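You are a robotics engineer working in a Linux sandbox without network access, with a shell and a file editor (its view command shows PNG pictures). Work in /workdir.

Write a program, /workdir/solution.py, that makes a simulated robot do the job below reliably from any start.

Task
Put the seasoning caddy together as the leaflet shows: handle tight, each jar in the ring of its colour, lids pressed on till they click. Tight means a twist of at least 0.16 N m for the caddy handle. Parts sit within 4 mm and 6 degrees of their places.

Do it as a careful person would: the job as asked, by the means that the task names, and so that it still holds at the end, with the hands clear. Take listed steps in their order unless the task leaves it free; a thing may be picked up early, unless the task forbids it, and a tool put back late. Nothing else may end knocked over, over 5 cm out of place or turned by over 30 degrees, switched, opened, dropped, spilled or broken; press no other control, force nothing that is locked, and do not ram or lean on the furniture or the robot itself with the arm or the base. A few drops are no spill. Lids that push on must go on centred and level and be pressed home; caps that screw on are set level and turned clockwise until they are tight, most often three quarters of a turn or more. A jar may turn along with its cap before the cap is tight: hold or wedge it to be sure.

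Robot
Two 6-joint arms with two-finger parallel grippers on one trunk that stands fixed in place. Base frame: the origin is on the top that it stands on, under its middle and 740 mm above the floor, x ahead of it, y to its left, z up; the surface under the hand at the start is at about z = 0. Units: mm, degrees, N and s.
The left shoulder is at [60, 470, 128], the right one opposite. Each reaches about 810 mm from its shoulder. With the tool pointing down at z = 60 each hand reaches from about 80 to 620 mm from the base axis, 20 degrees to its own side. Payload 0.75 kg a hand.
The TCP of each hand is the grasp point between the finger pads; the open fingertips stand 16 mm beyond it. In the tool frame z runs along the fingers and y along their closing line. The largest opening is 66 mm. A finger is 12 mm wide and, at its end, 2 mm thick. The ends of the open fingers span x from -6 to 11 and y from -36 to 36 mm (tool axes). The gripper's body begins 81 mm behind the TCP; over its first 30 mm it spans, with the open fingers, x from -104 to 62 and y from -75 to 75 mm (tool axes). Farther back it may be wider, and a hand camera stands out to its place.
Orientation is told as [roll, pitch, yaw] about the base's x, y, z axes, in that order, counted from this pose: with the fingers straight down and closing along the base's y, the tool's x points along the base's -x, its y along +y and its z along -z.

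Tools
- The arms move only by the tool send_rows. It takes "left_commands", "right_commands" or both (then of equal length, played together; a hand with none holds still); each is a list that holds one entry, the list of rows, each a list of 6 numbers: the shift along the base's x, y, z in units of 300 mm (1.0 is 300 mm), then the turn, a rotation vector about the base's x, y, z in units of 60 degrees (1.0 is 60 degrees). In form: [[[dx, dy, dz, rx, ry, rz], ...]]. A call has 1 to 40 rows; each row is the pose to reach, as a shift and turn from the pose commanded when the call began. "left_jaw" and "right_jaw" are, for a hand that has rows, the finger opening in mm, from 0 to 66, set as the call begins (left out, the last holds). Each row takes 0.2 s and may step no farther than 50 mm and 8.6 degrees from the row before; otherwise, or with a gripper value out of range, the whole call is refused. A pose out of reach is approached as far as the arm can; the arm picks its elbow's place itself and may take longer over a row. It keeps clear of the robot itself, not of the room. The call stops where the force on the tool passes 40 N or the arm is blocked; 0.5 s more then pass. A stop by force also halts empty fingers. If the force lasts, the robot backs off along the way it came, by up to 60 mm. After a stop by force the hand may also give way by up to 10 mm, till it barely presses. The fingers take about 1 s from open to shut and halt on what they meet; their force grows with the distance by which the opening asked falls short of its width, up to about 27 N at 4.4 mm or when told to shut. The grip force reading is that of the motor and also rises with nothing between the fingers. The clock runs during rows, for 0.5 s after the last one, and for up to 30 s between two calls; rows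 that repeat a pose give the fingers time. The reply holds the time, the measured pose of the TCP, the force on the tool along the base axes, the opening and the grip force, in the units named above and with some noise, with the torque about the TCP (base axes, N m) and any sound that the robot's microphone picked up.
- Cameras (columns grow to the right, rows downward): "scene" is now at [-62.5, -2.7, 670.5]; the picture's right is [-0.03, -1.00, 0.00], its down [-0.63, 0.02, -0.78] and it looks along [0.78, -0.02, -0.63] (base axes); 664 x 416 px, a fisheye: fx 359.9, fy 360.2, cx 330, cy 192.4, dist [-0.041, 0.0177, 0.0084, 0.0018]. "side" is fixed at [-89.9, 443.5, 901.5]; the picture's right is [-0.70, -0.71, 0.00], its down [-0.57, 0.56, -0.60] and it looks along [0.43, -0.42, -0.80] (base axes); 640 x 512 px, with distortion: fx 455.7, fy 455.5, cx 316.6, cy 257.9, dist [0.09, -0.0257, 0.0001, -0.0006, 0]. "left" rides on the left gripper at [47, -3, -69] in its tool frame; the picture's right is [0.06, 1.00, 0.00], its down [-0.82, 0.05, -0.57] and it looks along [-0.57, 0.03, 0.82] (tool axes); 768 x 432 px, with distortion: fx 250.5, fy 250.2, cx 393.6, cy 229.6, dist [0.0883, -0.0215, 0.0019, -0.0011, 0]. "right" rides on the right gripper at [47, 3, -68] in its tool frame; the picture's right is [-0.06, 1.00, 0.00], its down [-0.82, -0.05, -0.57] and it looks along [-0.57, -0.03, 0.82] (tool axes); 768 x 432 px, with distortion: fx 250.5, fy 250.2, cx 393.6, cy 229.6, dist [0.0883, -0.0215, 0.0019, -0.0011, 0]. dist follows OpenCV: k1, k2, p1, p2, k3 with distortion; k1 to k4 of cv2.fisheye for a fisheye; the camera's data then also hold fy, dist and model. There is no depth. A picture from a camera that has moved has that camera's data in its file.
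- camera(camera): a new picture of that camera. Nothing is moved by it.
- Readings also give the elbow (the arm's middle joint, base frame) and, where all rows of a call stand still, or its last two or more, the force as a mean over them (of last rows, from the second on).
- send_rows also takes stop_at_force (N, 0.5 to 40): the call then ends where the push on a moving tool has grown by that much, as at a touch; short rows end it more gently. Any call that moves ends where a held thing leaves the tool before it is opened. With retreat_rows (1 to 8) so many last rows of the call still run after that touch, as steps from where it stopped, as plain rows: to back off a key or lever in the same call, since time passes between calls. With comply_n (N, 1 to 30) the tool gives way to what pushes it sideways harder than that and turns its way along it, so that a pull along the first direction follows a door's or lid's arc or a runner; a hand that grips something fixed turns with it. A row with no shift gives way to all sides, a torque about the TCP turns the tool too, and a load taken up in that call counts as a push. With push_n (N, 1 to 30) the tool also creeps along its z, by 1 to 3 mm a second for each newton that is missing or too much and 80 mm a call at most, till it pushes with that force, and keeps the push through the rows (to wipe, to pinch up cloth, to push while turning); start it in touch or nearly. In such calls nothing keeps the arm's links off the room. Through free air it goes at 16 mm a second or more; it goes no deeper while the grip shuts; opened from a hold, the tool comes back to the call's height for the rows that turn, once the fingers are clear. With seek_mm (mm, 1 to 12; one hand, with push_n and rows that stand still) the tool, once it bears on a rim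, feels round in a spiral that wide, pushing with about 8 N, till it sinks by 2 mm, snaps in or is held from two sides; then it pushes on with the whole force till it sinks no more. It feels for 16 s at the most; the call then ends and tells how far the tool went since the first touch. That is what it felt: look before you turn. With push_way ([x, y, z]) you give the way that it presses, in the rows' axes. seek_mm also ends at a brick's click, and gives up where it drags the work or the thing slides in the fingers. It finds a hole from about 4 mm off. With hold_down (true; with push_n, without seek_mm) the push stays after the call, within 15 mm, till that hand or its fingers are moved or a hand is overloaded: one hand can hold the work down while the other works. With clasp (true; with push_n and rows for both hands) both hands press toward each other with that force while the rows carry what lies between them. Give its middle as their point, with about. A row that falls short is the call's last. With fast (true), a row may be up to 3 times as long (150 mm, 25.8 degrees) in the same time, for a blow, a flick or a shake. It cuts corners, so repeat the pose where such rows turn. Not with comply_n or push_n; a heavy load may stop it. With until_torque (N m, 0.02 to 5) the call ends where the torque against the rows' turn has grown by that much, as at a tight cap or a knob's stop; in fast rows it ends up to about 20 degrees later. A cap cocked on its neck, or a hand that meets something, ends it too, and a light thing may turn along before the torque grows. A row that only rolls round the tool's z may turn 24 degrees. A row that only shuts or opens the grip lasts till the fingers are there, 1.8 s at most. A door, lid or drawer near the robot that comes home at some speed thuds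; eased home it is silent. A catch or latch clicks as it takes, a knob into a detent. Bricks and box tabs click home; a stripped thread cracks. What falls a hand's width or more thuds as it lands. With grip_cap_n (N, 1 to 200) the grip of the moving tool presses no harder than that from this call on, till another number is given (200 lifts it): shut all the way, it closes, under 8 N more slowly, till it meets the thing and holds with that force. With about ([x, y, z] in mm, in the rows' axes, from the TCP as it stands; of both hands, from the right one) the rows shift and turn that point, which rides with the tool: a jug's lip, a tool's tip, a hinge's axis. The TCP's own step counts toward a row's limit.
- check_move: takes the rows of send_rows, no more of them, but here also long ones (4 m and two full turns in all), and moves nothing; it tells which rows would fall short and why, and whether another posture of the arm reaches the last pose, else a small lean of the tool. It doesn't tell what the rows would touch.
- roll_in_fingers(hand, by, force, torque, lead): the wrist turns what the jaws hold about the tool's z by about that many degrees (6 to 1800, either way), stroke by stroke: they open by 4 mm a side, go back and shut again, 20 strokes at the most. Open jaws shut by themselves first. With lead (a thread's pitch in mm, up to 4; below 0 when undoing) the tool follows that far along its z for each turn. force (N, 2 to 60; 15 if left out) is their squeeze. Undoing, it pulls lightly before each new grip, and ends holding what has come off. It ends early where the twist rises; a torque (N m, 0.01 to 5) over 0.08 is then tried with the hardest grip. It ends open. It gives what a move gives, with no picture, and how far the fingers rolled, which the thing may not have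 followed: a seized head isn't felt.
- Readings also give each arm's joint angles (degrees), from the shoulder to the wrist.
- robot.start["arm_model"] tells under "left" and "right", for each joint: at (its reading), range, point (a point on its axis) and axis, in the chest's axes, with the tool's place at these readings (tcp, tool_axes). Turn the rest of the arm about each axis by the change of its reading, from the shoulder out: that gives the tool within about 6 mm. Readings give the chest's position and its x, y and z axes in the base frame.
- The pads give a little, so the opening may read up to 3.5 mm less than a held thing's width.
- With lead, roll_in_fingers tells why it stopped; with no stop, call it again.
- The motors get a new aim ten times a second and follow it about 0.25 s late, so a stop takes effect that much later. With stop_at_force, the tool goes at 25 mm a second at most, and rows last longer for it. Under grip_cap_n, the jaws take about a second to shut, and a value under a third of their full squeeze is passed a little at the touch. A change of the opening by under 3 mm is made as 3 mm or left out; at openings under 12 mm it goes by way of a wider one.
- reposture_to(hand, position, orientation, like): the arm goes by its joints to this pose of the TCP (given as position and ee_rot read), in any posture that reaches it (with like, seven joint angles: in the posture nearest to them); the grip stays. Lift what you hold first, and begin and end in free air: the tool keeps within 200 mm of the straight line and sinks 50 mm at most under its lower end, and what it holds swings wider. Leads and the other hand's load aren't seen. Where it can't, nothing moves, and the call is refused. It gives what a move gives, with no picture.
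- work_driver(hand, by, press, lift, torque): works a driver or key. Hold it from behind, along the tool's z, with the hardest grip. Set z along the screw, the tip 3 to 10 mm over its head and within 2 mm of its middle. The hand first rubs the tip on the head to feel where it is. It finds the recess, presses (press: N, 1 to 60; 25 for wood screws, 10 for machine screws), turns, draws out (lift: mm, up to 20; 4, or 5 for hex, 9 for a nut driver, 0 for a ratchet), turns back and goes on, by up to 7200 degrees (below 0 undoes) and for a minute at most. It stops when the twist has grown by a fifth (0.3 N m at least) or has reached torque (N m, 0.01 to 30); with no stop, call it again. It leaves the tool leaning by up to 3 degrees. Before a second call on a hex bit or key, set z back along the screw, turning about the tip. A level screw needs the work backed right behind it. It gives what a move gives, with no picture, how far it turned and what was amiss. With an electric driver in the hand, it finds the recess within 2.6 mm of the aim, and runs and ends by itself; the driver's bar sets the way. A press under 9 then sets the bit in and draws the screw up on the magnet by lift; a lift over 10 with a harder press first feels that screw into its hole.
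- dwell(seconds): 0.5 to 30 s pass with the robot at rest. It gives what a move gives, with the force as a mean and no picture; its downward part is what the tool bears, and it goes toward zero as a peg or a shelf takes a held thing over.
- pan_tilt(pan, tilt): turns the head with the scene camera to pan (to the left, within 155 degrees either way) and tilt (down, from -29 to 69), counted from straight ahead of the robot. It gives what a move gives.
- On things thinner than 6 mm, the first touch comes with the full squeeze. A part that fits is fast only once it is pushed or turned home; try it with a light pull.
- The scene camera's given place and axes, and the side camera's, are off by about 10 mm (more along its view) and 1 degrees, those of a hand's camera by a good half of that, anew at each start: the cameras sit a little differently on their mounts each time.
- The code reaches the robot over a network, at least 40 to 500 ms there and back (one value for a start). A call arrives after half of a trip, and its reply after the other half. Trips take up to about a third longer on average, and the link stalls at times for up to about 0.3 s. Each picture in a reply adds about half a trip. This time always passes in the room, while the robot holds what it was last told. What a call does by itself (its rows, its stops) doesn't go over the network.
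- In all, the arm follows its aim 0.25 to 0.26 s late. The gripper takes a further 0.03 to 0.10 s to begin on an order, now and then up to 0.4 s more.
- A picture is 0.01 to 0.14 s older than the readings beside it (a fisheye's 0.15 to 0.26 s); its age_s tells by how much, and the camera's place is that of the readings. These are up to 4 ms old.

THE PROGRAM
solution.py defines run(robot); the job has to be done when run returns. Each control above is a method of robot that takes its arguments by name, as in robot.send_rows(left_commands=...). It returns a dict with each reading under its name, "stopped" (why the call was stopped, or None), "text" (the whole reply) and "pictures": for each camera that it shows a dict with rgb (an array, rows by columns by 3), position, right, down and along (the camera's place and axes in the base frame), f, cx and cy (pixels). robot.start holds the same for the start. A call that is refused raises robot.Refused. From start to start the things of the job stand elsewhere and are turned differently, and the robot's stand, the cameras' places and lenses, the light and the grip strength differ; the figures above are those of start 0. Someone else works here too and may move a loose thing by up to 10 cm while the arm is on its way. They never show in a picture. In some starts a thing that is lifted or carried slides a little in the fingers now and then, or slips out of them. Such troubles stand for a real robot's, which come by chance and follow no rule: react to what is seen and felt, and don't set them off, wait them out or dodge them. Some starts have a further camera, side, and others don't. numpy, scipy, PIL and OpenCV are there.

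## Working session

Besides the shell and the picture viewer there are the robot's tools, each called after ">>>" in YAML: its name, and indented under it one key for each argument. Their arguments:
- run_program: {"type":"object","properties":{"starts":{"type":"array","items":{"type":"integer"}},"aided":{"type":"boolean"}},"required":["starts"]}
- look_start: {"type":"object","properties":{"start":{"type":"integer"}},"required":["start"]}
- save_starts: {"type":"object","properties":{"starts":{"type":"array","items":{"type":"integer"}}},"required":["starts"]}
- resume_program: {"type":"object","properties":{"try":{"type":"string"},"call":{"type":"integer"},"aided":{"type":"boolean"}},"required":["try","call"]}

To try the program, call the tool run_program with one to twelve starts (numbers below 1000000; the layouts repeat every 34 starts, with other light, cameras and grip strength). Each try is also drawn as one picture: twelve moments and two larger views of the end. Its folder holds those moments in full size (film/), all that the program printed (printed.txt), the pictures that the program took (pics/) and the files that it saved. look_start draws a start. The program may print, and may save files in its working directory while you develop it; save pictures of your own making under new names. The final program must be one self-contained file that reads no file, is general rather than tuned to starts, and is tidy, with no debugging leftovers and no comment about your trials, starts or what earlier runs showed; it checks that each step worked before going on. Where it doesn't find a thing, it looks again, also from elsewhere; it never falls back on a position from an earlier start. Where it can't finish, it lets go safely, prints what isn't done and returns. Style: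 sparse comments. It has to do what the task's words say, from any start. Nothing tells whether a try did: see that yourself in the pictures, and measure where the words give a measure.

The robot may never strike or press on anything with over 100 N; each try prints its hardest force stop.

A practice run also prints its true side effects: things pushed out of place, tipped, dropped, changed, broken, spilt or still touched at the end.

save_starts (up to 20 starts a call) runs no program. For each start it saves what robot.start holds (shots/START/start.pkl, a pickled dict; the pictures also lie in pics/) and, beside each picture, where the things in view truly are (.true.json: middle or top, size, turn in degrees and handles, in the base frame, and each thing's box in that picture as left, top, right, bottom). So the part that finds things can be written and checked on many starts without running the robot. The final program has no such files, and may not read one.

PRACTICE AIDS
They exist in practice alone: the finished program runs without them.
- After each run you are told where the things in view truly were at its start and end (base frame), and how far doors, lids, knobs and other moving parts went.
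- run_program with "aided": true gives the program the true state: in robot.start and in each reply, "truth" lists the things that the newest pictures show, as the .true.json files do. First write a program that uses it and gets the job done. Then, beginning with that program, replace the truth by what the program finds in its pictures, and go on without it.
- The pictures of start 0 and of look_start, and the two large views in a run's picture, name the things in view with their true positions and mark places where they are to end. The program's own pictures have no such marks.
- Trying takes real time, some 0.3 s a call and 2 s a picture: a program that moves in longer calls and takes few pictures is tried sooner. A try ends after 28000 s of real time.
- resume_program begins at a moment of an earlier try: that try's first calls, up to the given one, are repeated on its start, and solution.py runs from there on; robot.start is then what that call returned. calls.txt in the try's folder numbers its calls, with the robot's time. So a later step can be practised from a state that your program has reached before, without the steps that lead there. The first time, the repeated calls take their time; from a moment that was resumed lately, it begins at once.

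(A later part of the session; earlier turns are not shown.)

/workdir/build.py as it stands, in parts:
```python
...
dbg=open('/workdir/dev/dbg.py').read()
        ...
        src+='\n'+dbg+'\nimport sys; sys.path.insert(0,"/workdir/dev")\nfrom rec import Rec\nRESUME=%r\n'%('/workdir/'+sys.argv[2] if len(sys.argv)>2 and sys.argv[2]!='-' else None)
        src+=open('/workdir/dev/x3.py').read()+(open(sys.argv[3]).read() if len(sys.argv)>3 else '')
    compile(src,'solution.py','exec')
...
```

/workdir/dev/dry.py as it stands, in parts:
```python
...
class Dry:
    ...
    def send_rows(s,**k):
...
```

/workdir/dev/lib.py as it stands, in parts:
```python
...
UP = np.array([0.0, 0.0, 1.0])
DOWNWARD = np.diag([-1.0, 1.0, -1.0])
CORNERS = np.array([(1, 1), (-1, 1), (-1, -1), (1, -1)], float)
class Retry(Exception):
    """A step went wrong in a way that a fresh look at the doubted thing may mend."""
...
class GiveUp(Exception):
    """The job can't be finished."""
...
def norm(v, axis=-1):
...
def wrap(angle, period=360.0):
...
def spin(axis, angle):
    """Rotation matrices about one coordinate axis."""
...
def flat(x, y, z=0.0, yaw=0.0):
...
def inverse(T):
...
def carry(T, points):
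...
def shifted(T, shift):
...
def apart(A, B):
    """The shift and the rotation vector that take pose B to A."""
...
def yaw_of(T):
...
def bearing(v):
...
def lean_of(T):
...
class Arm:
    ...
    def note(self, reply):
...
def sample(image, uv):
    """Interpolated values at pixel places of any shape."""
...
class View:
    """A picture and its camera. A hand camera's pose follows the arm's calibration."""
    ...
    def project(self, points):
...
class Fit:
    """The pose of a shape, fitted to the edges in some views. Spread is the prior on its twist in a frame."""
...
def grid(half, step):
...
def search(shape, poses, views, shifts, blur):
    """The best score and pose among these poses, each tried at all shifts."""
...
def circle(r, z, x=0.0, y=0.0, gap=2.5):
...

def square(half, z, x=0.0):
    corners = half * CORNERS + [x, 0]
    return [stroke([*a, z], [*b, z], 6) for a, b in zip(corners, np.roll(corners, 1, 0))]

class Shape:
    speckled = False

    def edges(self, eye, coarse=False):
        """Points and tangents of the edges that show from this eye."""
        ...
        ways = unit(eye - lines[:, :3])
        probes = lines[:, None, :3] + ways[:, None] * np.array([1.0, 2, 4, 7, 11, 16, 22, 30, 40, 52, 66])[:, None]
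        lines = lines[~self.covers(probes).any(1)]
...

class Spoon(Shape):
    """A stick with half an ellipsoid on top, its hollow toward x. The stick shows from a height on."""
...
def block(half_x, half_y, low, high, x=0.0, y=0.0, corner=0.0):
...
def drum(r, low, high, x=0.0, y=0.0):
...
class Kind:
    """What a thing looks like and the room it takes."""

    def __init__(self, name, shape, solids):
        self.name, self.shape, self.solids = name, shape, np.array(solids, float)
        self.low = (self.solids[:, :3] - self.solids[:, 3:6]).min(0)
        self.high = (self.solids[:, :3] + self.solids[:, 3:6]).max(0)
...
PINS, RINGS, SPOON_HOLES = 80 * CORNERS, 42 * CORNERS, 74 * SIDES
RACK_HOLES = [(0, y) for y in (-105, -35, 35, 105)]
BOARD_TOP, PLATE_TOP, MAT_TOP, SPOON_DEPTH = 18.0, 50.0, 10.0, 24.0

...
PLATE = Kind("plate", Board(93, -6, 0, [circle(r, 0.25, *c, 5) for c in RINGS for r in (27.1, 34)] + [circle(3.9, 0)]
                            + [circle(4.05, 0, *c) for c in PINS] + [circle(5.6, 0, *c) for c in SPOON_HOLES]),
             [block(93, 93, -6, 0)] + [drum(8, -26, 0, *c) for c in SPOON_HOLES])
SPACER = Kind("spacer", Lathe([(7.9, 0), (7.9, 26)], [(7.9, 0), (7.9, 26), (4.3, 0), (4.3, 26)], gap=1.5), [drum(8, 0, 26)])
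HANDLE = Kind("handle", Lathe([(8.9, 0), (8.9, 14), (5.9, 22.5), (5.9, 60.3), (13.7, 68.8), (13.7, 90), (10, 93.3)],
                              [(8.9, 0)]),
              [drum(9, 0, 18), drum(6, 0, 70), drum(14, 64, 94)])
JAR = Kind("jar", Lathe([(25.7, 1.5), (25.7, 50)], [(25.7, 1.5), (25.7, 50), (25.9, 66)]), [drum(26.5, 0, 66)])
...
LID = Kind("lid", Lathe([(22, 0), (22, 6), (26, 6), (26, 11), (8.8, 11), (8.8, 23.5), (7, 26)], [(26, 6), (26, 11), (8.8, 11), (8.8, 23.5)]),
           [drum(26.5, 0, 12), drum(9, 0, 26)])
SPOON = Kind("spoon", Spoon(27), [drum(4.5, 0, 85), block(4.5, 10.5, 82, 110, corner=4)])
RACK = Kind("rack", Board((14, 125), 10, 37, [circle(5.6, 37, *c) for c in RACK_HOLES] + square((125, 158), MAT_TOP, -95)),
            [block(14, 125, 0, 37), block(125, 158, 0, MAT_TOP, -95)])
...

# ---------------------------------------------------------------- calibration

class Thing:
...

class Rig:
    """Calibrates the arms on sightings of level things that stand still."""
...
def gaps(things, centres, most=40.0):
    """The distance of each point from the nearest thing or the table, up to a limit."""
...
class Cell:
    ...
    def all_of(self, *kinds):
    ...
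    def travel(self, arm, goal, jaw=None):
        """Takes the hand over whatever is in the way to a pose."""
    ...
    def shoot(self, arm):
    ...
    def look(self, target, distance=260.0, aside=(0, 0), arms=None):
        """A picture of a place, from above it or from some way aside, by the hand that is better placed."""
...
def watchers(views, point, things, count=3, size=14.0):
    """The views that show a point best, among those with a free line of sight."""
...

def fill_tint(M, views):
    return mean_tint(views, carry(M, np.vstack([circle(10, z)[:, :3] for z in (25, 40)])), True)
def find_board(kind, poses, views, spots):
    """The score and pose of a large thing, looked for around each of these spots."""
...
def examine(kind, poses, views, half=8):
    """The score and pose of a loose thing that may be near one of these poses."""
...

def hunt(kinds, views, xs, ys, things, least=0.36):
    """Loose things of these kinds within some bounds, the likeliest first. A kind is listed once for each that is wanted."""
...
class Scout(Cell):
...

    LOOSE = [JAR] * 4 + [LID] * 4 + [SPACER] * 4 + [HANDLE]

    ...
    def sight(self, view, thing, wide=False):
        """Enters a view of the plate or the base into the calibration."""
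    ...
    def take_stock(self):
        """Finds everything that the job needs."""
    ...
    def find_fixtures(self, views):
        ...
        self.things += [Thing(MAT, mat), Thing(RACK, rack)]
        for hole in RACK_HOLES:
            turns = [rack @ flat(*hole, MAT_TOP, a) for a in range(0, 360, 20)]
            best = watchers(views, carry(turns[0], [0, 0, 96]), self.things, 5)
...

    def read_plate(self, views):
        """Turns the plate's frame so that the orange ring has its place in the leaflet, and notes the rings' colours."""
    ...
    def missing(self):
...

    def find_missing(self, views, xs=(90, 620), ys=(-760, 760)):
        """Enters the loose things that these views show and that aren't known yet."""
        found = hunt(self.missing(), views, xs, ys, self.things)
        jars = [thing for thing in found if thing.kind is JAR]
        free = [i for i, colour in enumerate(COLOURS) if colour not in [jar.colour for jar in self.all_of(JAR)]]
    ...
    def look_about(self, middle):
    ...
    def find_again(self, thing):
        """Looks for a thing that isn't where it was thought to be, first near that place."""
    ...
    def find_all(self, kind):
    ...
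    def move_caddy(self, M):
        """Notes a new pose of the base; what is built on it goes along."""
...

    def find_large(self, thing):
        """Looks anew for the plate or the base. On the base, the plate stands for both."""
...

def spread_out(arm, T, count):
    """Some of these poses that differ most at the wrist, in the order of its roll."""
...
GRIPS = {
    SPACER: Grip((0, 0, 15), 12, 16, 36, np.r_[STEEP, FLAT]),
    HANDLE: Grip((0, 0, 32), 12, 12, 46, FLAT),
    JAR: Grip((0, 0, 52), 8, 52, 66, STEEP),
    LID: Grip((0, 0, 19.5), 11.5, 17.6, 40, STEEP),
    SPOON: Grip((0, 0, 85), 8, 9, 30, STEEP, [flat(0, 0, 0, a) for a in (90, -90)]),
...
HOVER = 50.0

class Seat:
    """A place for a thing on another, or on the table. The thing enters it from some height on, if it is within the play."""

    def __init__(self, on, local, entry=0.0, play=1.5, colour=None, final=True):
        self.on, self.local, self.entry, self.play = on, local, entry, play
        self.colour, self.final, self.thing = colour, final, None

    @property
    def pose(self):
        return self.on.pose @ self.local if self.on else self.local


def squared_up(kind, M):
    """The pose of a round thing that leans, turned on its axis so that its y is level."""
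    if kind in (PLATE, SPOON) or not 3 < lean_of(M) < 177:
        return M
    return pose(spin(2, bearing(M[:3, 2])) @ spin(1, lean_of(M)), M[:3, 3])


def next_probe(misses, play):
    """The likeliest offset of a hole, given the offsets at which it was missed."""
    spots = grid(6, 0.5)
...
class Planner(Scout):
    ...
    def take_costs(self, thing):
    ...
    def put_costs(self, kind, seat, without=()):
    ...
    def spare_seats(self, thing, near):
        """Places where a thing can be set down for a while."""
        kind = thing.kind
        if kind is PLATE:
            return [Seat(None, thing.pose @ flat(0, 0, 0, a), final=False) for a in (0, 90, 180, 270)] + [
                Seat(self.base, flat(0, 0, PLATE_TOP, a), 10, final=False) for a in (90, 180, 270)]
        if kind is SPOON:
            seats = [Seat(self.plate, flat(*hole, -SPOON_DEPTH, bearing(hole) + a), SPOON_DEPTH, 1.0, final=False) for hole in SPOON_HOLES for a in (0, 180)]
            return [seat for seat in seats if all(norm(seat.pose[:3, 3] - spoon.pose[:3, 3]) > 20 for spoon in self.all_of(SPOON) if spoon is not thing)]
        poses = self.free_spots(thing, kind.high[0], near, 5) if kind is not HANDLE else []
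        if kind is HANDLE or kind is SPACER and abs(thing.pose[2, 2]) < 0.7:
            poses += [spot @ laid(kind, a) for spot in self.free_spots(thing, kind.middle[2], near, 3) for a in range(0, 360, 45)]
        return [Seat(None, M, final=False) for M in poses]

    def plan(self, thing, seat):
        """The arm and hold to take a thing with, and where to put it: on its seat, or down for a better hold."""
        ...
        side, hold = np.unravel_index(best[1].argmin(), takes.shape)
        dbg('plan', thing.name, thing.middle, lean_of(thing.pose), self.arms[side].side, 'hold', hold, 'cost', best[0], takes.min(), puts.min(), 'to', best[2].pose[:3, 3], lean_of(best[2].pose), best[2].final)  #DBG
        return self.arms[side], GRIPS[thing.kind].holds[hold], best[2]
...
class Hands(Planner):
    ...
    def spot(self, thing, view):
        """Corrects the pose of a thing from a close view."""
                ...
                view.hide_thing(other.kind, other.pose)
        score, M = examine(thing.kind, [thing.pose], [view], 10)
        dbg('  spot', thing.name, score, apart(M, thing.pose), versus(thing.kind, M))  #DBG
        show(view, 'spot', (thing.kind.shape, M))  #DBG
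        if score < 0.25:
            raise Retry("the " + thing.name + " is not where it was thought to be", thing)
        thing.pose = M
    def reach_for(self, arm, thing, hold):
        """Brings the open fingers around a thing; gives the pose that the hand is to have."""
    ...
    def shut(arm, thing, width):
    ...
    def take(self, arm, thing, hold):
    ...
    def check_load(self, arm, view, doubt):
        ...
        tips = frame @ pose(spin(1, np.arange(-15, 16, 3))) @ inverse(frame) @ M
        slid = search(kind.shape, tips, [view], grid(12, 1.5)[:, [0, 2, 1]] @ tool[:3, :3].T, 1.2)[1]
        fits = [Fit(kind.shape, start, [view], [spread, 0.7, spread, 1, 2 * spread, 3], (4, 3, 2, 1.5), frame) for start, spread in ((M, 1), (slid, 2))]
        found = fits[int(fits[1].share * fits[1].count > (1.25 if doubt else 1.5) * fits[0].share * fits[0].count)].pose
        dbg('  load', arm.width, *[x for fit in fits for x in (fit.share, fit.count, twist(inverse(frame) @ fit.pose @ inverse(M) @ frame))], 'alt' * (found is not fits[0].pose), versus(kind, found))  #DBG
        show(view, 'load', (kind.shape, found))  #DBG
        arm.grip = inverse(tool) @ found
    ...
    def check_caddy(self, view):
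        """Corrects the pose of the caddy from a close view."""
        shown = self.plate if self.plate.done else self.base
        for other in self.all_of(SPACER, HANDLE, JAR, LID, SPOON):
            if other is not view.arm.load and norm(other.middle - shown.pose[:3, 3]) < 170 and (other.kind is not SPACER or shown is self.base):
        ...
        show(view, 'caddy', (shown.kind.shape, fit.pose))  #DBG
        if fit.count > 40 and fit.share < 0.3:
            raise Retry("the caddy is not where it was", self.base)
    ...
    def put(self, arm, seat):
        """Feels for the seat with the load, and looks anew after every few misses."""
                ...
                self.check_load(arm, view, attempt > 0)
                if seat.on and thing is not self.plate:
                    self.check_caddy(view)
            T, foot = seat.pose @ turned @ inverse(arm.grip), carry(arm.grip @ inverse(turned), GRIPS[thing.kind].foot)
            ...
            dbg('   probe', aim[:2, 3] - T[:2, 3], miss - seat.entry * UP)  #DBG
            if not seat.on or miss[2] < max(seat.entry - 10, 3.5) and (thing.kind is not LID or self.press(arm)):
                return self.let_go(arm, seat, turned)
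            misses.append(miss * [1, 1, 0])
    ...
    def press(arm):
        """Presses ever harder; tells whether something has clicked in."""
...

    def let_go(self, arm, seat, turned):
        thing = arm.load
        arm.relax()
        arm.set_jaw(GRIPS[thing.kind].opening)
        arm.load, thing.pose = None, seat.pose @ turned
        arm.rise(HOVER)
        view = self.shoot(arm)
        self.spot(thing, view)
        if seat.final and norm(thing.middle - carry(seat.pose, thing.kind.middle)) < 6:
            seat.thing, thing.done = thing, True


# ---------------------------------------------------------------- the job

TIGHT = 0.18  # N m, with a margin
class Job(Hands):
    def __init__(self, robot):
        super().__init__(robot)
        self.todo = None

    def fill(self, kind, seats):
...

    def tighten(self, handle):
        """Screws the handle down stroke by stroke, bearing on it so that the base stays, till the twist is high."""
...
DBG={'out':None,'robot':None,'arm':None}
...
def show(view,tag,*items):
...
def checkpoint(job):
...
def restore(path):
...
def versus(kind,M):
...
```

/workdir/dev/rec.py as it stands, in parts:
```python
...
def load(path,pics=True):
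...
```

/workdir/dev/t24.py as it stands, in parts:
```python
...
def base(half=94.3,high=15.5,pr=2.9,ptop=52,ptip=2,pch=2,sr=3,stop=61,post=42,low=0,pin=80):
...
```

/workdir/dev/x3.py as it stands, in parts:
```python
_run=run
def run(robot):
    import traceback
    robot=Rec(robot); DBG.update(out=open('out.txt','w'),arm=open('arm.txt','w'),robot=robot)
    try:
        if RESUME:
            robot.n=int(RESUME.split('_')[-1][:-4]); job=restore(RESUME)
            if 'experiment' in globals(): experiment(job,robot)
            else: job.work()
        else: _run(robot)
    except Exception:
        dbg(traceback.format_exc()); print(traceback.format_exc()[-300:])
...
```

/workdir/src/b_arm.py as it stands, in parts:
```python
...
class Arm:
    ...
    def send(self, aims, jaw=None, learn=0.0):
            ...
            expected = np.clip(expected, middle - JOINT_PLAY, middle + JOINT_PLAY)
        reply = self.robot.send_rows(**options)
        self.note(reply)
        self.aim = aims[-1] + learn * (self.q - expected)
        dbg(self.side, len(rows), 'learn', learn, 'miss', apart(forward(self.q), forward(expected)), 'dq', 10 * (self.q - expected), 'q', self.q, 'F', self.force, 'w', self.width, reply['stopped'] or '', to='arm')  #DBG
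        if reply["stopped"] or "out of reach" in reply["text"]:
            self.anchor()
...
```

```bash
cd /workdir && cp -r src src_bak_023 && python3 - <<'EOF'
import re
def sub(f,a,b,n=1):
    s=open(f).read(); assert s.count(a)>=1,(f,a); open(f,'w').write(s.replace(a,b) if n==0 else s.replace(a,b,n))
d='src/d_shapes.py'
sub(d,"MAT_TOP, SPOON_DEPTH = 18.0, 50.0, 10.0, 24.0","MAT_TOP = 18.0, 50.0, 10.0\nWELL = PLATE_TOP - BOARD_TOP")
sub(d,'''    """What a thing looks like and the room it takes."""

    def __init__(self, name, shape, solids):
        self.name, self.shape, self.solids = name, shape, np.array(solids, float)
''','''    """What a thing looks like, at rest and in the hand, and the room it takes."""

    def __init__(self, name, shape, solids, held=None):
        self.name, self.shape, self.held, self.solids = name, shape, held or shape, np.array(solids, float)
''')
sub(d,'SPOON = Kind("spoon", Spoon(27), [drum(4.5, 0, 85), block(4.5, 10.5, 82, 110, corner=4)])','SPOON = Kind("spoon", Spoon(29), [drum(4.5, 0, 85), block(4.5, 10.5, 82, 110, corner=4)], Spoon(0))')
sub(d,"np.array([1.0, 2, 4, 7, 11, 16, 22, 30, 40, 52, 66])[:, None]","self.sight[:, None]")
sub(d,"    speckled = False\n","    speckled = False\n    sight = np.array([1.0, 2, 4, 7, 11, 16, 22, 30, 40, 52, 66])\n")
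EOF
cat > dev/t60.py <<'EOF'
import sys; sys.path.insert(0,'dev')
from lib import *
import lib
from rec import load
run='runs/023_start5'
class R: pass
DBG['robot']=R(); job=restore(run+'/ck_523.pkl')
log={n:r for n,name,k,r in load(run,False)}
def view(n,arm):
    r=log[n]; p=dict(list(r['pictures'].values())[0]); p['rgb']=cv2.imdecode(p['jpg'],1)[...,::-1].copy(); arm.width=r[arm.side+'_width']; return View(p,arm)
arm=job.arms[1]
# rectify plate top
ims=[]
for n in (532,587,604):
    v=view(n,arm); g=np.mgrid[-100:100:.5,-100:100:.5]; P=np.stack([g[1],-g[0],0*g[0]],-1)
    ims.append(sample(v.picture['rgb'],v.project(carry(job.plate.pose,P)))[...,::-1])
im=np.hstack(ims)
cv2.imwrite('view/a.png',im)
print(yaw_of(job.plate.pose))
EOF
python3 build.py && python3 dev/t60.py; cat dev/d9.py
```

```text
from vis import *
import pickle,os,time
RUNS=(0,1,2,3,4,8,10,16,17,24,29,31)
def data(s,redo=False):
    A,V,T=views(f'runs/009_start{s}'); fn=f'dev/cal9_{s}.pkl'; arms=list(A.values())
    hand=[v for n,v in V if v.arm]; head=[v for n,v in V if not v.arm]
    if redo or not os.path.exists(fn):
        rig=Rig(arms); b=T['caddy base'][0]; p=T['jar holder plate'][0]
        marks=[(PLATE,rig.mark(flat(*p['centre'][:2],36,p['yaw']))),(BASE,rig.mark(flat(*b['centre'][:2],0,b['yaw'])))]
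        for rnd in range(3):
            for v in hand:
                v.unmask()
                for kind,k in marks:
                    M=rig.place_of(k); pts=carry(M,np.c_[80*np.r_[CORNERS,SIDES,[[0,0]]],np.zeros(9)])
                    if v.sees(v.project(pts)).sum()<4 or norm(v.pose[:3,3]-M[:3,3])>400 or carry(inverse(v.pose),pts)[:,2].min()<50: continue
                    if rnd==0: sc,M=search(kind.shape,[M@flat(0,0,dz,a) for a in range(-8,9,4) for dz in(-10,0,10)],[v],grid(30,2.5),2.5)
                    f=Fit(kind.shape,M,[v],[20,20,20,5,5,5],(9,7,5,3,2,1.5) if rnd==0 else (3,2,1.5))
                    rig.sightings.pop((id(v),k),None)
                    if f.share>.5:
                        rig.add(v,k,f)
                        if rnd==0: rig.solve()
            rig.solve()
        print(s,len(rig.strain),np.sort(rig.strain)[::-1].round().astype(int),np.round(rig.marks,2)[:,2])
        pickle.dump(([a.errors for a in arms],rig.marks),open(fn,'wb'))
    E,marks=pickle.load(open(fn,'rb'))
    for a,e in zip(arms,E): a.errors=e
    for v in hand: v.unmask()
    return A,hand,head,T,[flat(*m) for m in marks]
if __name__=='__main__':
    for s in RUNS: data(s,True)Traceback (most recent call last):
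  File "/workdir/dev/t60.py", line 15, in <module>
    v=view(n,arm); g=np.mgrid[-100:100:.5,-100:100:.5]; P=np.stack([g[1],-g[0],0*g[0]],-1)
  File "/workdir/dev/t60.py", line 10, in view
    r=log[n]; p=dict(list(r['pictures'].values())[0]); p['rgb']=cv2.imdecode(p['jpg'],1)[...,::-1].copy(); arm.width=r[arm.side+'_width']; return View(p,arm)
                                                                                                                     ~^^^^^^^^^^^^^^^^^^^
KeyError: 'right_width'
```

View /workdir/view/a.png

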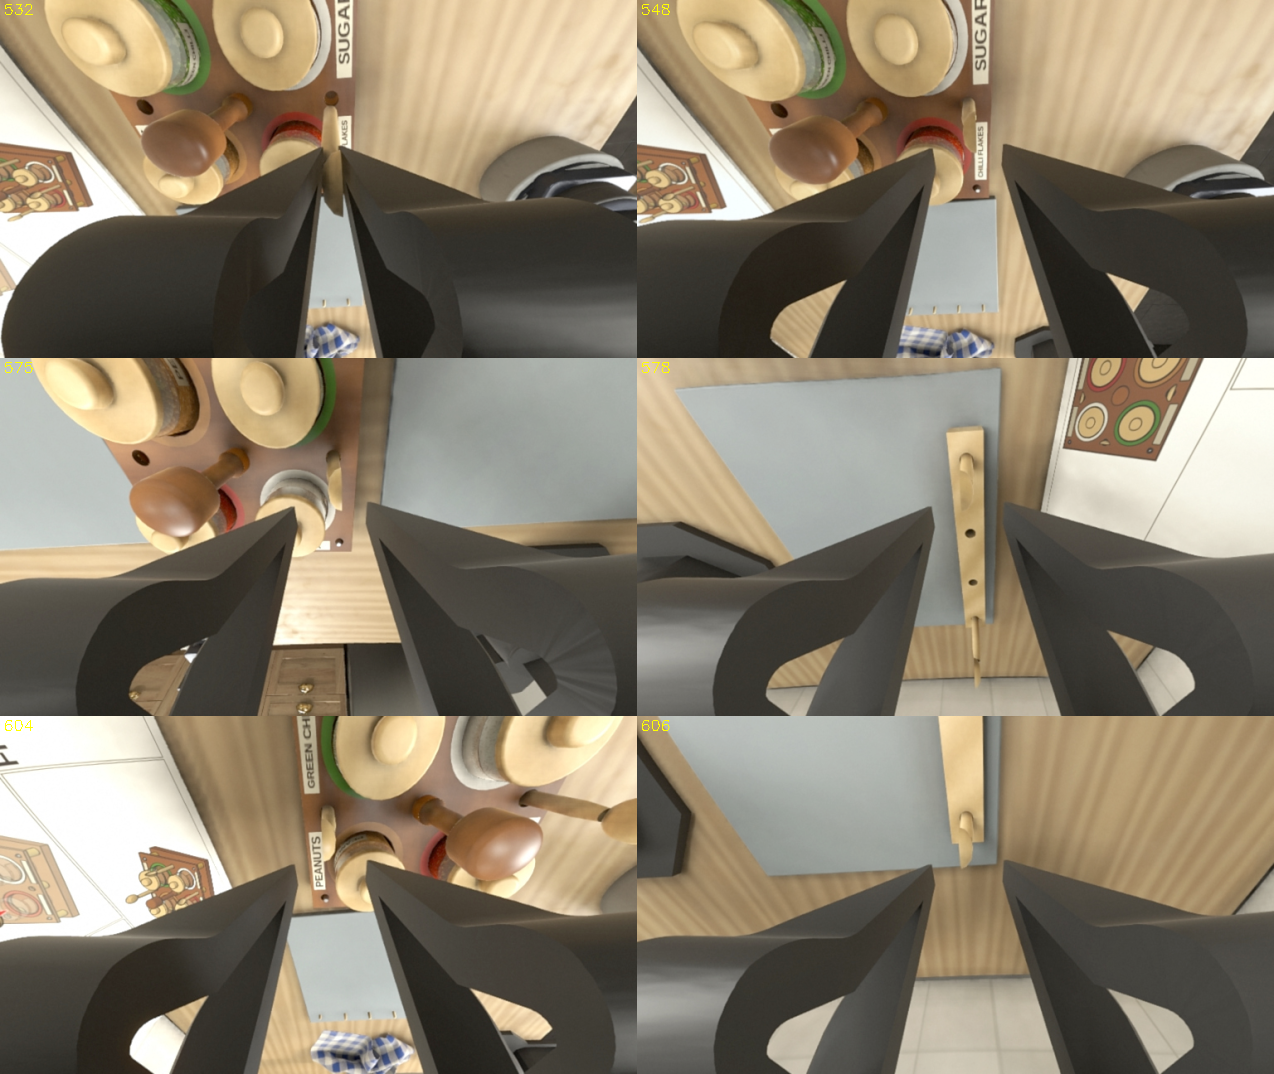

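```bash
cd /workdir && cat > dev/rp.py <<'EOF'
import sys,glob; sys.path.insert(0,'/workdir/dev')
from lib import *
import lib
from rec import load
class _R: pass
class Replay:
    """job = state at the last checkpoint <= n; view(n) = picture of call n"""
    def __init__(s,run,n=10**9):
        s.run=run if '/' in run else 'runs/'+run; DBG['robot']=_R()
        s.log={m:(name,k,r) for m,name,k,r in load(s.run,False)}
        s.at(n)
    def at(s,n):
        c=max(m for m in (int(f.split('_')[-1][:-4]) for f in glob.glob(s.run+'/ck_*.pkl')) if m<=n)
        s.job=restore(f'{s.run}/ck_{c}.pkl'); return s.job
    def view(s,n):
        name,k,r=s.log[n]; side=k['camera']; p=dict(r['pictures'][side]); p['rgb']=cv2.imdecode(p['jpg'],1)[...,::-1].copy()
        if side not in('left','right'): return View(p)
        arm=s.job.arms[side=='right']; m=max(m for m in s.log if m<n and side+'_width' in s.log[m][2]); arm.note(s.log[m][2]); DBG['truth']=r.get('truth')
        return View(p,arm)
    def shots(s,a=0,b=10**9): return [n for n,(name,k,r) in s.log.items() if name=='camera' and a<=n<=b]
def sheet(ims,cols=3,S=420):
    ims=[cv2.resize(i,(S,S*i.shape[0]//i.shape[1]),interpolation=cv2.INTER_AREA) for i in ims]
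    while len(ims)%cols: ims.append(0*ims[0])
    cv2.imwrite('/workdir/view/a.png',np.vstack([np.hstack(ims[i:i+cols]) for i in range(0,len(ims),cols)]))
EOF
cat > dev/t60.py <<'EOF'
from rp import *
R=Replay('023_start5',523); job=R.job
ims=[]
for n in (532,587,604):
    v=R.view(n); g=np.mgrid[-100:100:.5,-100:100:.5]; P=np.stack([g[1],-g[0],0*g[0]],-1)
    im=sample(v.picture['rgb'],v.project(carry(job.plate.pose,P)))[...,::-1].copy()
    for sx in(1,-1):
      for sy in(1,-1):
        for x in(14,70):
          for y in(79,91): cv2.circle(im,(200+2*sx*x,200-2*sy*y),2,(255,0,255),-1)
    ims.append(im)
sheet(ims)
print(yaw_of(job.plate.pose))
EOF
python3 dev/t60.py && echo ok
```

```text
-93.44170387065955
ok
```

View /workdir/view/a.png

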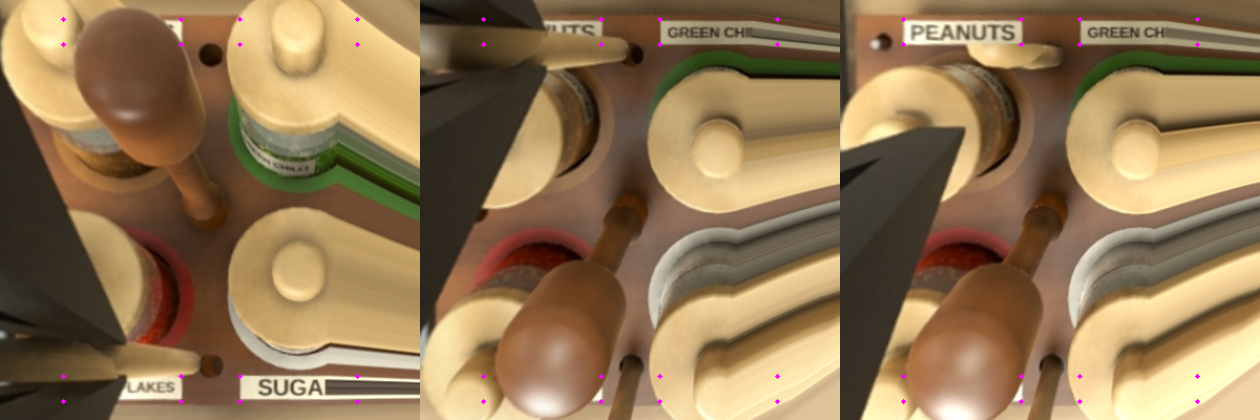

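```bash
cd /workdir && cat > dev/ed.py <<'EOF'
import glob
def path(f): return glob.glob(f'/workdir/src/{f}_*.py')[0]
def sub(f,a,b):
    s=open(path(f)).read(); assert s.count(a)==1,(f,s.count(a),a); open(path(f),'w').write(s.replace(a,b))
def cut(f,start,end,new):
    """replace from start marker up to (not including) end marker"""
    s=open(path(f)).read(); assert s.count(start)==1,(f,s.count(start),start); i=s.index(start); j=s.index(end,i+1) if end else len(s)
    open(path(f),'w').write(s[:i]+new+s[j:])
EOF
python3 - <<'EOF'
import sys; sys.path.insert(0,'dev')
from ed import *
sub('d','''def square(half, z, x=0.0):
    corners = half * CORNERS + [x, 0]''','''def square(half, z, x=0.0, y=0.0):
    corners = half * CORNERS + [x, y]''')
sub('d','''class Spoon(Shape):''','''class Pile(Shape):
    """A thing and some further marks on it, as it shows past the things that stand on it."""

    sight = np.r_[1.0, 2, np.arange(4, 120, 6)]

    def __init__(self, thing, marks, things):
        self.shape, self.pose, self.marks, self.things = thing.kind.shape, thing.pose, marks, things

    def lines(self, eye):
        return np.vstack([self.shape.lines(eye)] + self.marks)

    def covers(self, points):
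        return self.shape.covers(points) | (gaps(self.things, carry(self.pose, points), 2.0) < 1.5)


class Spoon(Shape):''')
sub('d','''RACK_HOLES = ''','''LABELS = [side for corner in CORNERS for side in square((28, 6), 0.2, *corner * [42, 85])]
RACK_HOLES = ''')
sub('b','''        reply = self.robot.send_rows(**options)
''','''        try:
            reply = self.robot.send_rows(**options)
        except self.robot.Refused as why:
            raise Retry(f"a move was refused: {why}")
''')
# seats live with the things
s=open(path('j')).read(); i=s.index('class Seat:'); j=s.index('def squared_up'); open(path('j'),'w').write(s[:i]+s[j:])
sub('e','''class Rig:''','''class Seat:
    """A place for a thing on another, or on the table. The thing enters it from some height on, if it is within the play."""

    def __init__(self, on, local, entry=0.0, play=1.5, colour=None):
        self.on, self.local, self.entry, self.play = on, local, entry, play
        self.colour, self.thing = colour, None

    @property
    def pose(self):
        return self.on.pose @ self.local if self.on else self.local

    def holds(self, thing):
        """Whether a thing sits here as it should."""
        kind, M = thing.kind, inverse(self.pose) @ thing.pose
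        off = carry(M, kind.middle) - kind.middle
        lean = abs(wrap(lean_of(M), 180 if kind is SPACER else 360))
        turned = abs(yaw_of(M)) if kind in (PLATE, SPOON) else 0
        return norm(off[:2]) < 4.5 and abs(off[2]) < 6 and lean < 8 and turned < 25 and self.colour in (None, thing.colour)


class Rig:''')
sub('e',"# ---------------------------------------------------------------- calibration","# ---------------------------------------------------------------- things, and the calibration on them")
sub('h','''def hunt(kinds, views, xs, ys, things, least=0.36):''','''def hunt(kinds, views, xs, ys, things, least=0.36):''')
# scout: spoons and seats in the search
cut('i','''        for hole in RACK_HOLES:
''','''    def read_plate''','''        self.seats = [(SPOON, Seat(self.things[-1], flat(*hole, MAT_TOP, 180), 27, 1.0)) for hole in RACK_HOLES]

''')
sub('i','LOOSE = [JAR] * 4 + [LID] * 4 + [SPACER] * 4 + [HANDLE]','LOOSE = [JAR] * 4 + [LID] * 4 + [SPACER] * 4 + [HANDLE] + [SPOON] * 4')
sub('i','''        found = hunt(self.missing(), views, xs, ys, self.things)
''','''        self.find_seated(views)
        found = hunt([kind for kind in self.missing() if kind is not SPOON], views, xs, ys, self.things)
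''')
sub('i','''    def find_missing(self''','''    def occupant(self, kind, seat):
        """The thing of this kind that stands on a seat, well or badly."""
        return next((thing for thing in self.all_of(kind) if norm(thing.middle - carry(seat.pose, kind.middle)) < 20), None)

    def find_seated(self, views):
        """Enters the missing things that stand on a seat."""
        found = []
        for kind, seat in self.seats:
            best = watchers(views, carry(seat.pose, (kind.high[2] - 2) * UP), self.things, 5)
            if kind in self.missing() and best and not self.occupant(kind, seat):
                turns = pose(spin(2, np.arange(0, 360, 20 if kind is SPOON else 360)))
                found.append((*examine(kind, seat.pose @ turns, best, 4), kind, seat.colour))
                dbg('seated', kind.name, found[-1][0], apart(found[-1][1], seat.pose))  #DBG
        for score, M, kind, colour in sorted(found, key=lambda t: -t[0]):
            if score > (0.22 if kind is SPOON else 0.4) and kind in self.missing():
                self.things.append(Thing(kind, M))
                self.things[-1].colour = colour

    def find_missing(self''')
cut('i','''    def find_large''','''def spread_out''','''    def caddy(self):
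        """The board that shows best where the caddy is, and its look."""
        shown, loads = self.plate if self.plate.done else self.base, [arm.load for arm in self.arms]
        things = [thing for thing in self.all_of(*self.LOOSE) if thing not in loads and norm(thing.middle - shown.pose[:3, 3]) < 200]
        return shown, Pile(shown, LABELS * self.plate.done, things)

    def find_large(self, thing):
        """Looks anew for the loose plate or for the caddy."""
        loose = thing is self.plate and not thing.done
        shown, shape = (thing, PLATE.shape) if loose else self.caddy()
        views = self.look_about(shown.pose[:3, 3])
        turns = [shown.pose @ flat(0, 0, 0, a) for a in range(-42, 45, 6)]
        score, M = find_board(Kind(shown.name, shape, shown.kind.solids), turns, views, grid(80, 80))
        dbg('find_large', shown.name, score, apart(M, shown.pose))  #DBG
        if score < 0.3:
            raise Retry("the " + shown.name + " is not to be seen", thing)
        if loose:
            shown.pose = M
        else:
            self.move_caddy(M @ inverse(shown.pose) @ self.base.pose)


''')
# hands
cut('j','''        if kind is PLATE:
            return [Seat(None, thing.pose''','''        poses = self.free_spots''','''        if kind is PLATE:
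            return [Seat(None, thing.pose @ flat(0, 0, 0, a)) for a in (0, 90, 180, 270)] + [
                Seat(self.base, flat(0, 0, PLATE_TOP, a), 10) for a in (90, 180, 270)]
        if kind is SPOON:
            return [Seat(seat.on, seat.local @ flat(0, 0, 0, a), seat.entry, seat.play) for taker, seat in self.seats
                    if taker is kind and self.occupant(kind, seat) in (None, thing) for a in (0, 180)]
''')
sub('j',"return [Seat(None, M, final=False) for M in poses]","return [Seat(None, M) for M in poses]")
sub('j',"lean_of(best[2].pose), best[2].final)","lean_of(best[2].pose), best[2] is seat)")
sub('j',"score, M = examine(thing.kind, [thing.pose], [view], 10)","score, M = examine(thing.kind, [thing.pose], [view], 2 if thing.kind is SPOON else 10)")
sub('j',"        if score < 0.25:\n","        if score < (0.12 if thing.kind is SPOON else 0.25):\n")
sub('j',"slid = search(kind.shape, tips,","slid = search(kind.held, tips,")
sub('j',"fits = [Fit(kind.shape, start,","fits = [Fit(kind.held, start,")
sub('j',"show(view, 'load', (kind.shape, found))","show(view, 'load', (kind.held, found))")
cut('j','''        shown = self.plate if self.plate.done else self.base
''','''        if fit.count > 40 and''','''        shown, shape = self.caddy()
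        moved = search(shape, [shown.pose @ flat(0, 0, 0, a) for a in range(-6, 7, 2)], [view], grid(8, 1), 1.2)[1]
        fits = [Fit(shape, M, [view], [2, 2, 0.7, 0.15, 0.15, 0.7], (4, 3, 2, 1.5)) for M in (shown.pose, moved)]
        fit = fits[int(fits[1].share > fits[0].share + 0.12)]
        dbg('  caddy', *[x for fit in fits for x in (fit.share, fit.count, apart(fit.pose, shown.pose))], versus(shown.kind, fit.pose))  #DBG
        show(view, 'caddy', (shape, fit.pose))  #DBG
''')
sub('j',"                if seat.on and thing is not self.plate:\n","                if seat.on and seat.on.kind is not RACK and thing is not self.plate:\n")
sub('j','''            if not seat.on or miss[2] < max(seat.entry - 10, 3.5) and (thing.kind is not LID or self.press(arm)):
                return''','''            home = miss[2] < max(seat.entry - (10 if thing.kind is SPACER else 20), 3.5)
            if not seat.on or home and (thing.kind is not LID or self.press(arm)):
                return''')
cut('j','''    def let_go''',None,'''    def let_go(self, arm, seat, turned):
        thing = arm.load
        arm.relax()
        arm.set_jaw(GRIPS[thing.kind].opening)
        arm.load, thing.pose = None, seat.pose @ turned
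        if thing.kind is LID and seat.on:
            seat.thing, thing.done = thing, True
        arm.rise(HOVER)
        if not thing.done:
            self.spot(thing, self.shoot(arm))


''')
cut('k','''    def fill''','''    def tighten''','''    def insist(self, step, tries):
        """Repeats a step till it tells that it is through, and mends what goes wrong."""
        trouble, faults = None, 0
        for _ in range(tries):
            try:
                if trouble:
                    self.recover(trouble.doubted)
                trouble = None
                checkpoint(self)  #DBG
                if step():
                    return
            except Retry as why:
                dbg('RETRY', why)  #DBG
                trouble, faults = why, faults + 1
                if faults > 7:
                    break
        raise GiveUp(trouble or "too many tries")

    def fill(self, kind, seats):
        """Moves one thing of this kind toward its seat; tells whether all seats are filled."""
        self.find_all(kind)
        for seat, thing in itertools.product(seats, self.all_of(kind)):
            if not seat.thing and not thing.done and kind is not LID and seat.holds(thing):
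                seat.thing, thing.done = thing, True
                dbg('DONE', thing.name, apart(thing.pose, seat.pose)[:3], self.arms[0].clock, self.arms[1].clock)  #DBG
        if all(seat.thing for seat in seats):
            return True
        thing, seat = self.next_pair(kind, [seat for seat in seats if not seat.thing])
        arm, hold, stop = self.plan(thing, seat)
        if kind is PLATE and stop.on:
            self.travel(arm, shifted(stop.pose @ hold, 60 * UP), 66)
            self.check_caddy(self.shoot(arm))
        self.take(arm, thing, hold)
        self.put(arm, stop)
        return False

    def next_pair(self, kind, seats):
        """The seat that is hardest to fill, and the handiest thing for it. A seat that is blocked comes first."""
        things = [thing for thing in self.all_of(kind) if not thing.done]
        takes = [self.take_costs(thing) for thing in things]
        pairs = []
        for seat in seats:
            puts, occupant = self.put_costs(kind, seat, things), self.occupant(kind, seat)
            options = [(min((take + puts).min(), 14 + take.min() + puts.min(), 999), i) for i, take in enumerate(takes)
                       if seat.colour in (None, things[i].colour) and occupant in (None, things[i])]
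            if options:
                cost, i = min(options)
                pairs.append((cost if cost < 999 else -1, things[i], seat))
        if not pairs:
            raise Retry("a " + kind.name + " is missing")
        return max(pairs, key=lambda pair: pair[0])[1:]

    def set_down(self, arm):
        """Puts the load on the handiest spare place."""
        thing = arm.load
        seats = self.spare_seats(thing, [arm.shoulder])
        costs = [self.costs(arm, thing.kind, seat.pose, [thing], inverse(arm.grip)[None]).min() + 50 * (seat.on in (self.base, self.plate))
                 for seat in seats]
        if not np.isfinite(min(costs, default=np.inf)):
            raise Retry("there is no room to set down the " + thing.name)
        self.put(arm, seats[np.argmin(costs)])

    def free_hand(self, arm):
        if arm.load:
            self.set_down(arm)
        elif not arm.parked:
            arm.set_jaw(max(arm.width, 30) + 10)
            arm.rise(40)

    def recover(self, doubted):
        for arm in self.arms:
            self.free_hand(arm)
        if doubted in (self.plate, self.base):
            self.find_large(doubted)
        elif doubted in self.things:
            self.find_again(doubted)

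''')
cut('k','''    def tighten''','''def run(robot)''','''    def tighten(self):
        """Screws the handle down stroke by stroke, bearing on it so that the base stays; tells whether it is tight."""
        handle, hold = self.all_of(HANDLE)[0], pose(DOWNWARD, 86 * UP)
        arm = min(self.arms, key=lambda arm: self.costs(arm, HANDLE, handle.pose, [handle], hold[None]).min())
        self.reach_for(arm, handle, hold)
        arm.roll_to(-164)
        friction = np.mean([arm.roll_to(angle) for angle in range(-159, -143, 3)])
        for stroke in range(8):
            self.shut(arm, handle, 27.5)
            arm.sink(4)
            while arm.meant[5] < 130 and self.twist < TIGHT:
                if arm.roll_to(arm.meant[5] + 24) - friction > 0.7 * TIGHT:
                    self.twist = np.mean([arm.roll_to(arm.meant[5] + 3) for _ in range(4)]) - friction
                    dbg('  twist', stroke, arm.q[5], friction, self.twist, arm.force)  #DBG
            arm.set_jaw(46)
            arm.sink(-3.3)
            self.check_caddy(self.shoot(arm))
            if self.twist >= TIGHT:
                break
            arm.roll_to(-144)
        arm.rise(HOVER)
        handle.pose = self.base.pose @ flat(0, 0, PLATE_TOP)
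        return self.twist >= TIGHT

    def steps(self):
        """The leaflet's steps: a kind of thing and its seats."""
        yield SPACER, [Seat(self.base, flat(*pin, BOARD_TOP), 36) for pin in PINS]
        yield PLATE, [Seat(self.base, flat(0, 0, PLATE_TOP), 10, 1.2)]
        yield HANDLE, [Seat(self.base, flat(0, 0, PLATE_TOP + 4), 8, 1.3)]
        yield JAR, [Seat(self.plate, flat(*ring, -WELL), WELL, 1.5, colour) for colour, ring in self.rings.items()]
        yield LID, [Seat(jar, flat(0, 0, 63), 3.5) for jar in self.all_of(JAR)]
        yield SPOON, [Seat(self.plate, flat(*hole, -WELL, bearing(hole)), WELL, 1.0) for hole in SPOON_HOLES]

    def work(self):
        if not self.seats:  #DBG
            self.take_stock()  #DBG
        for kind, seats in self.steps():
            if any(taker is kind and seat.on.kind is not RACK for taker, seat in self.seats):  #DBG
                seats = [seat for taker, seat in self.seats if taker is kind and seat.on.kind is not RACK]  #DBG
                self.seats = [entry for entry in self.seats if entry[1] not in seats]  #DBG
            self.seats += [(kind, seat) for seat in seats]
            self.insist(lambda: self.fill(kind, seats), 8 + 4 * len(seats))
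            if kind is HANDLE:
                if self.twist >= TIGHT: continue  #DBG
                self.insist(self.tighten, 3)

    def wind_up(self):
        """Frees the hands, takes them out of the way and tells what isn't done."""
        for step, arm in itertools.product((self.free_hand, self.free_hand, self.park), self.arms):
            try:
                if arm.load or step == self.park:
                    step(arm)
            except Retry as why:
                print(f"The {arm.side} hand: {why}")
        for kind in (SPACER, PLATE, HANDLE, JAR, LID, SPOON):
            short = max(self.LOOSE.count(kind), 1) - sum(thing.done for thing in self.all_of(kind))
            if short:
                print(f"Not done: {short} x {kind.name}")
        if self.twist < TIGHT:
            print("Not done: the handle isn't tight")


''')
cut('k','''def run(robot)''',None,'''def run(robot):
    job = Job(robot)
    try:
        job.take_stock()
        job.work()
    except (GiveUp, Retry) as why:
        print("Can't go on:", why)
    finally:
        job.wind_up()
''')
sub('k',"        if not self.seats:  #DBG\n            self.take_stock()  #DBG\n","")
sub('k',"        self.todo = None\n","        self.seats, self.twist = [], 0.0\n")
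sub('k','''The seat that is hardest to fill, and the handiest thing for it. A seat that is blocked comes first.''','''The seat that is hardest to fill, and the handiest thing for it.''')
s=open('dev/x3.py').read().replace("else: job.work()","else:\n                try: job.work()\n                except (GiveUp,Retry) as why: print('Stop:',why); dbg('STOP',why)\n                finally: job.wind_up()"); open('dev/x3.py','w').write(s)
EOF
grep -n "SPOON_DEPTH\|\.final" src/*; cat dev/x3.py; python3 build.py dbg && echo built
```

```text
_run=run
def run(robot):
    import traceback
    robot=Rec(robot); DBG.update(out=open('out.txt','w'),arm=open('arm.txt','w'),robot=robot)
    try:
        if RESUME:
            robot.n=int(RESUME.split('_')[-1][:-4]); job=restore(RESUME)
            if 'experiment' in globals(): experiment(job,robot)
            else:
                try: job.work()
                except (GiveUp,Retry) as why: print('Stop:',why); dbg('STOP',why)
                finally: job.wind_up()
        else: _run(robot)
    except Exception:
        dbg(traceback.format_exc()); print(traceback.format_exc()[-300:])
    import resource; dbg('mem',resource.getrusage(0).ru_maxrss//1024,'cpu',resource.getrusage(0).ru_utime)
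built
```

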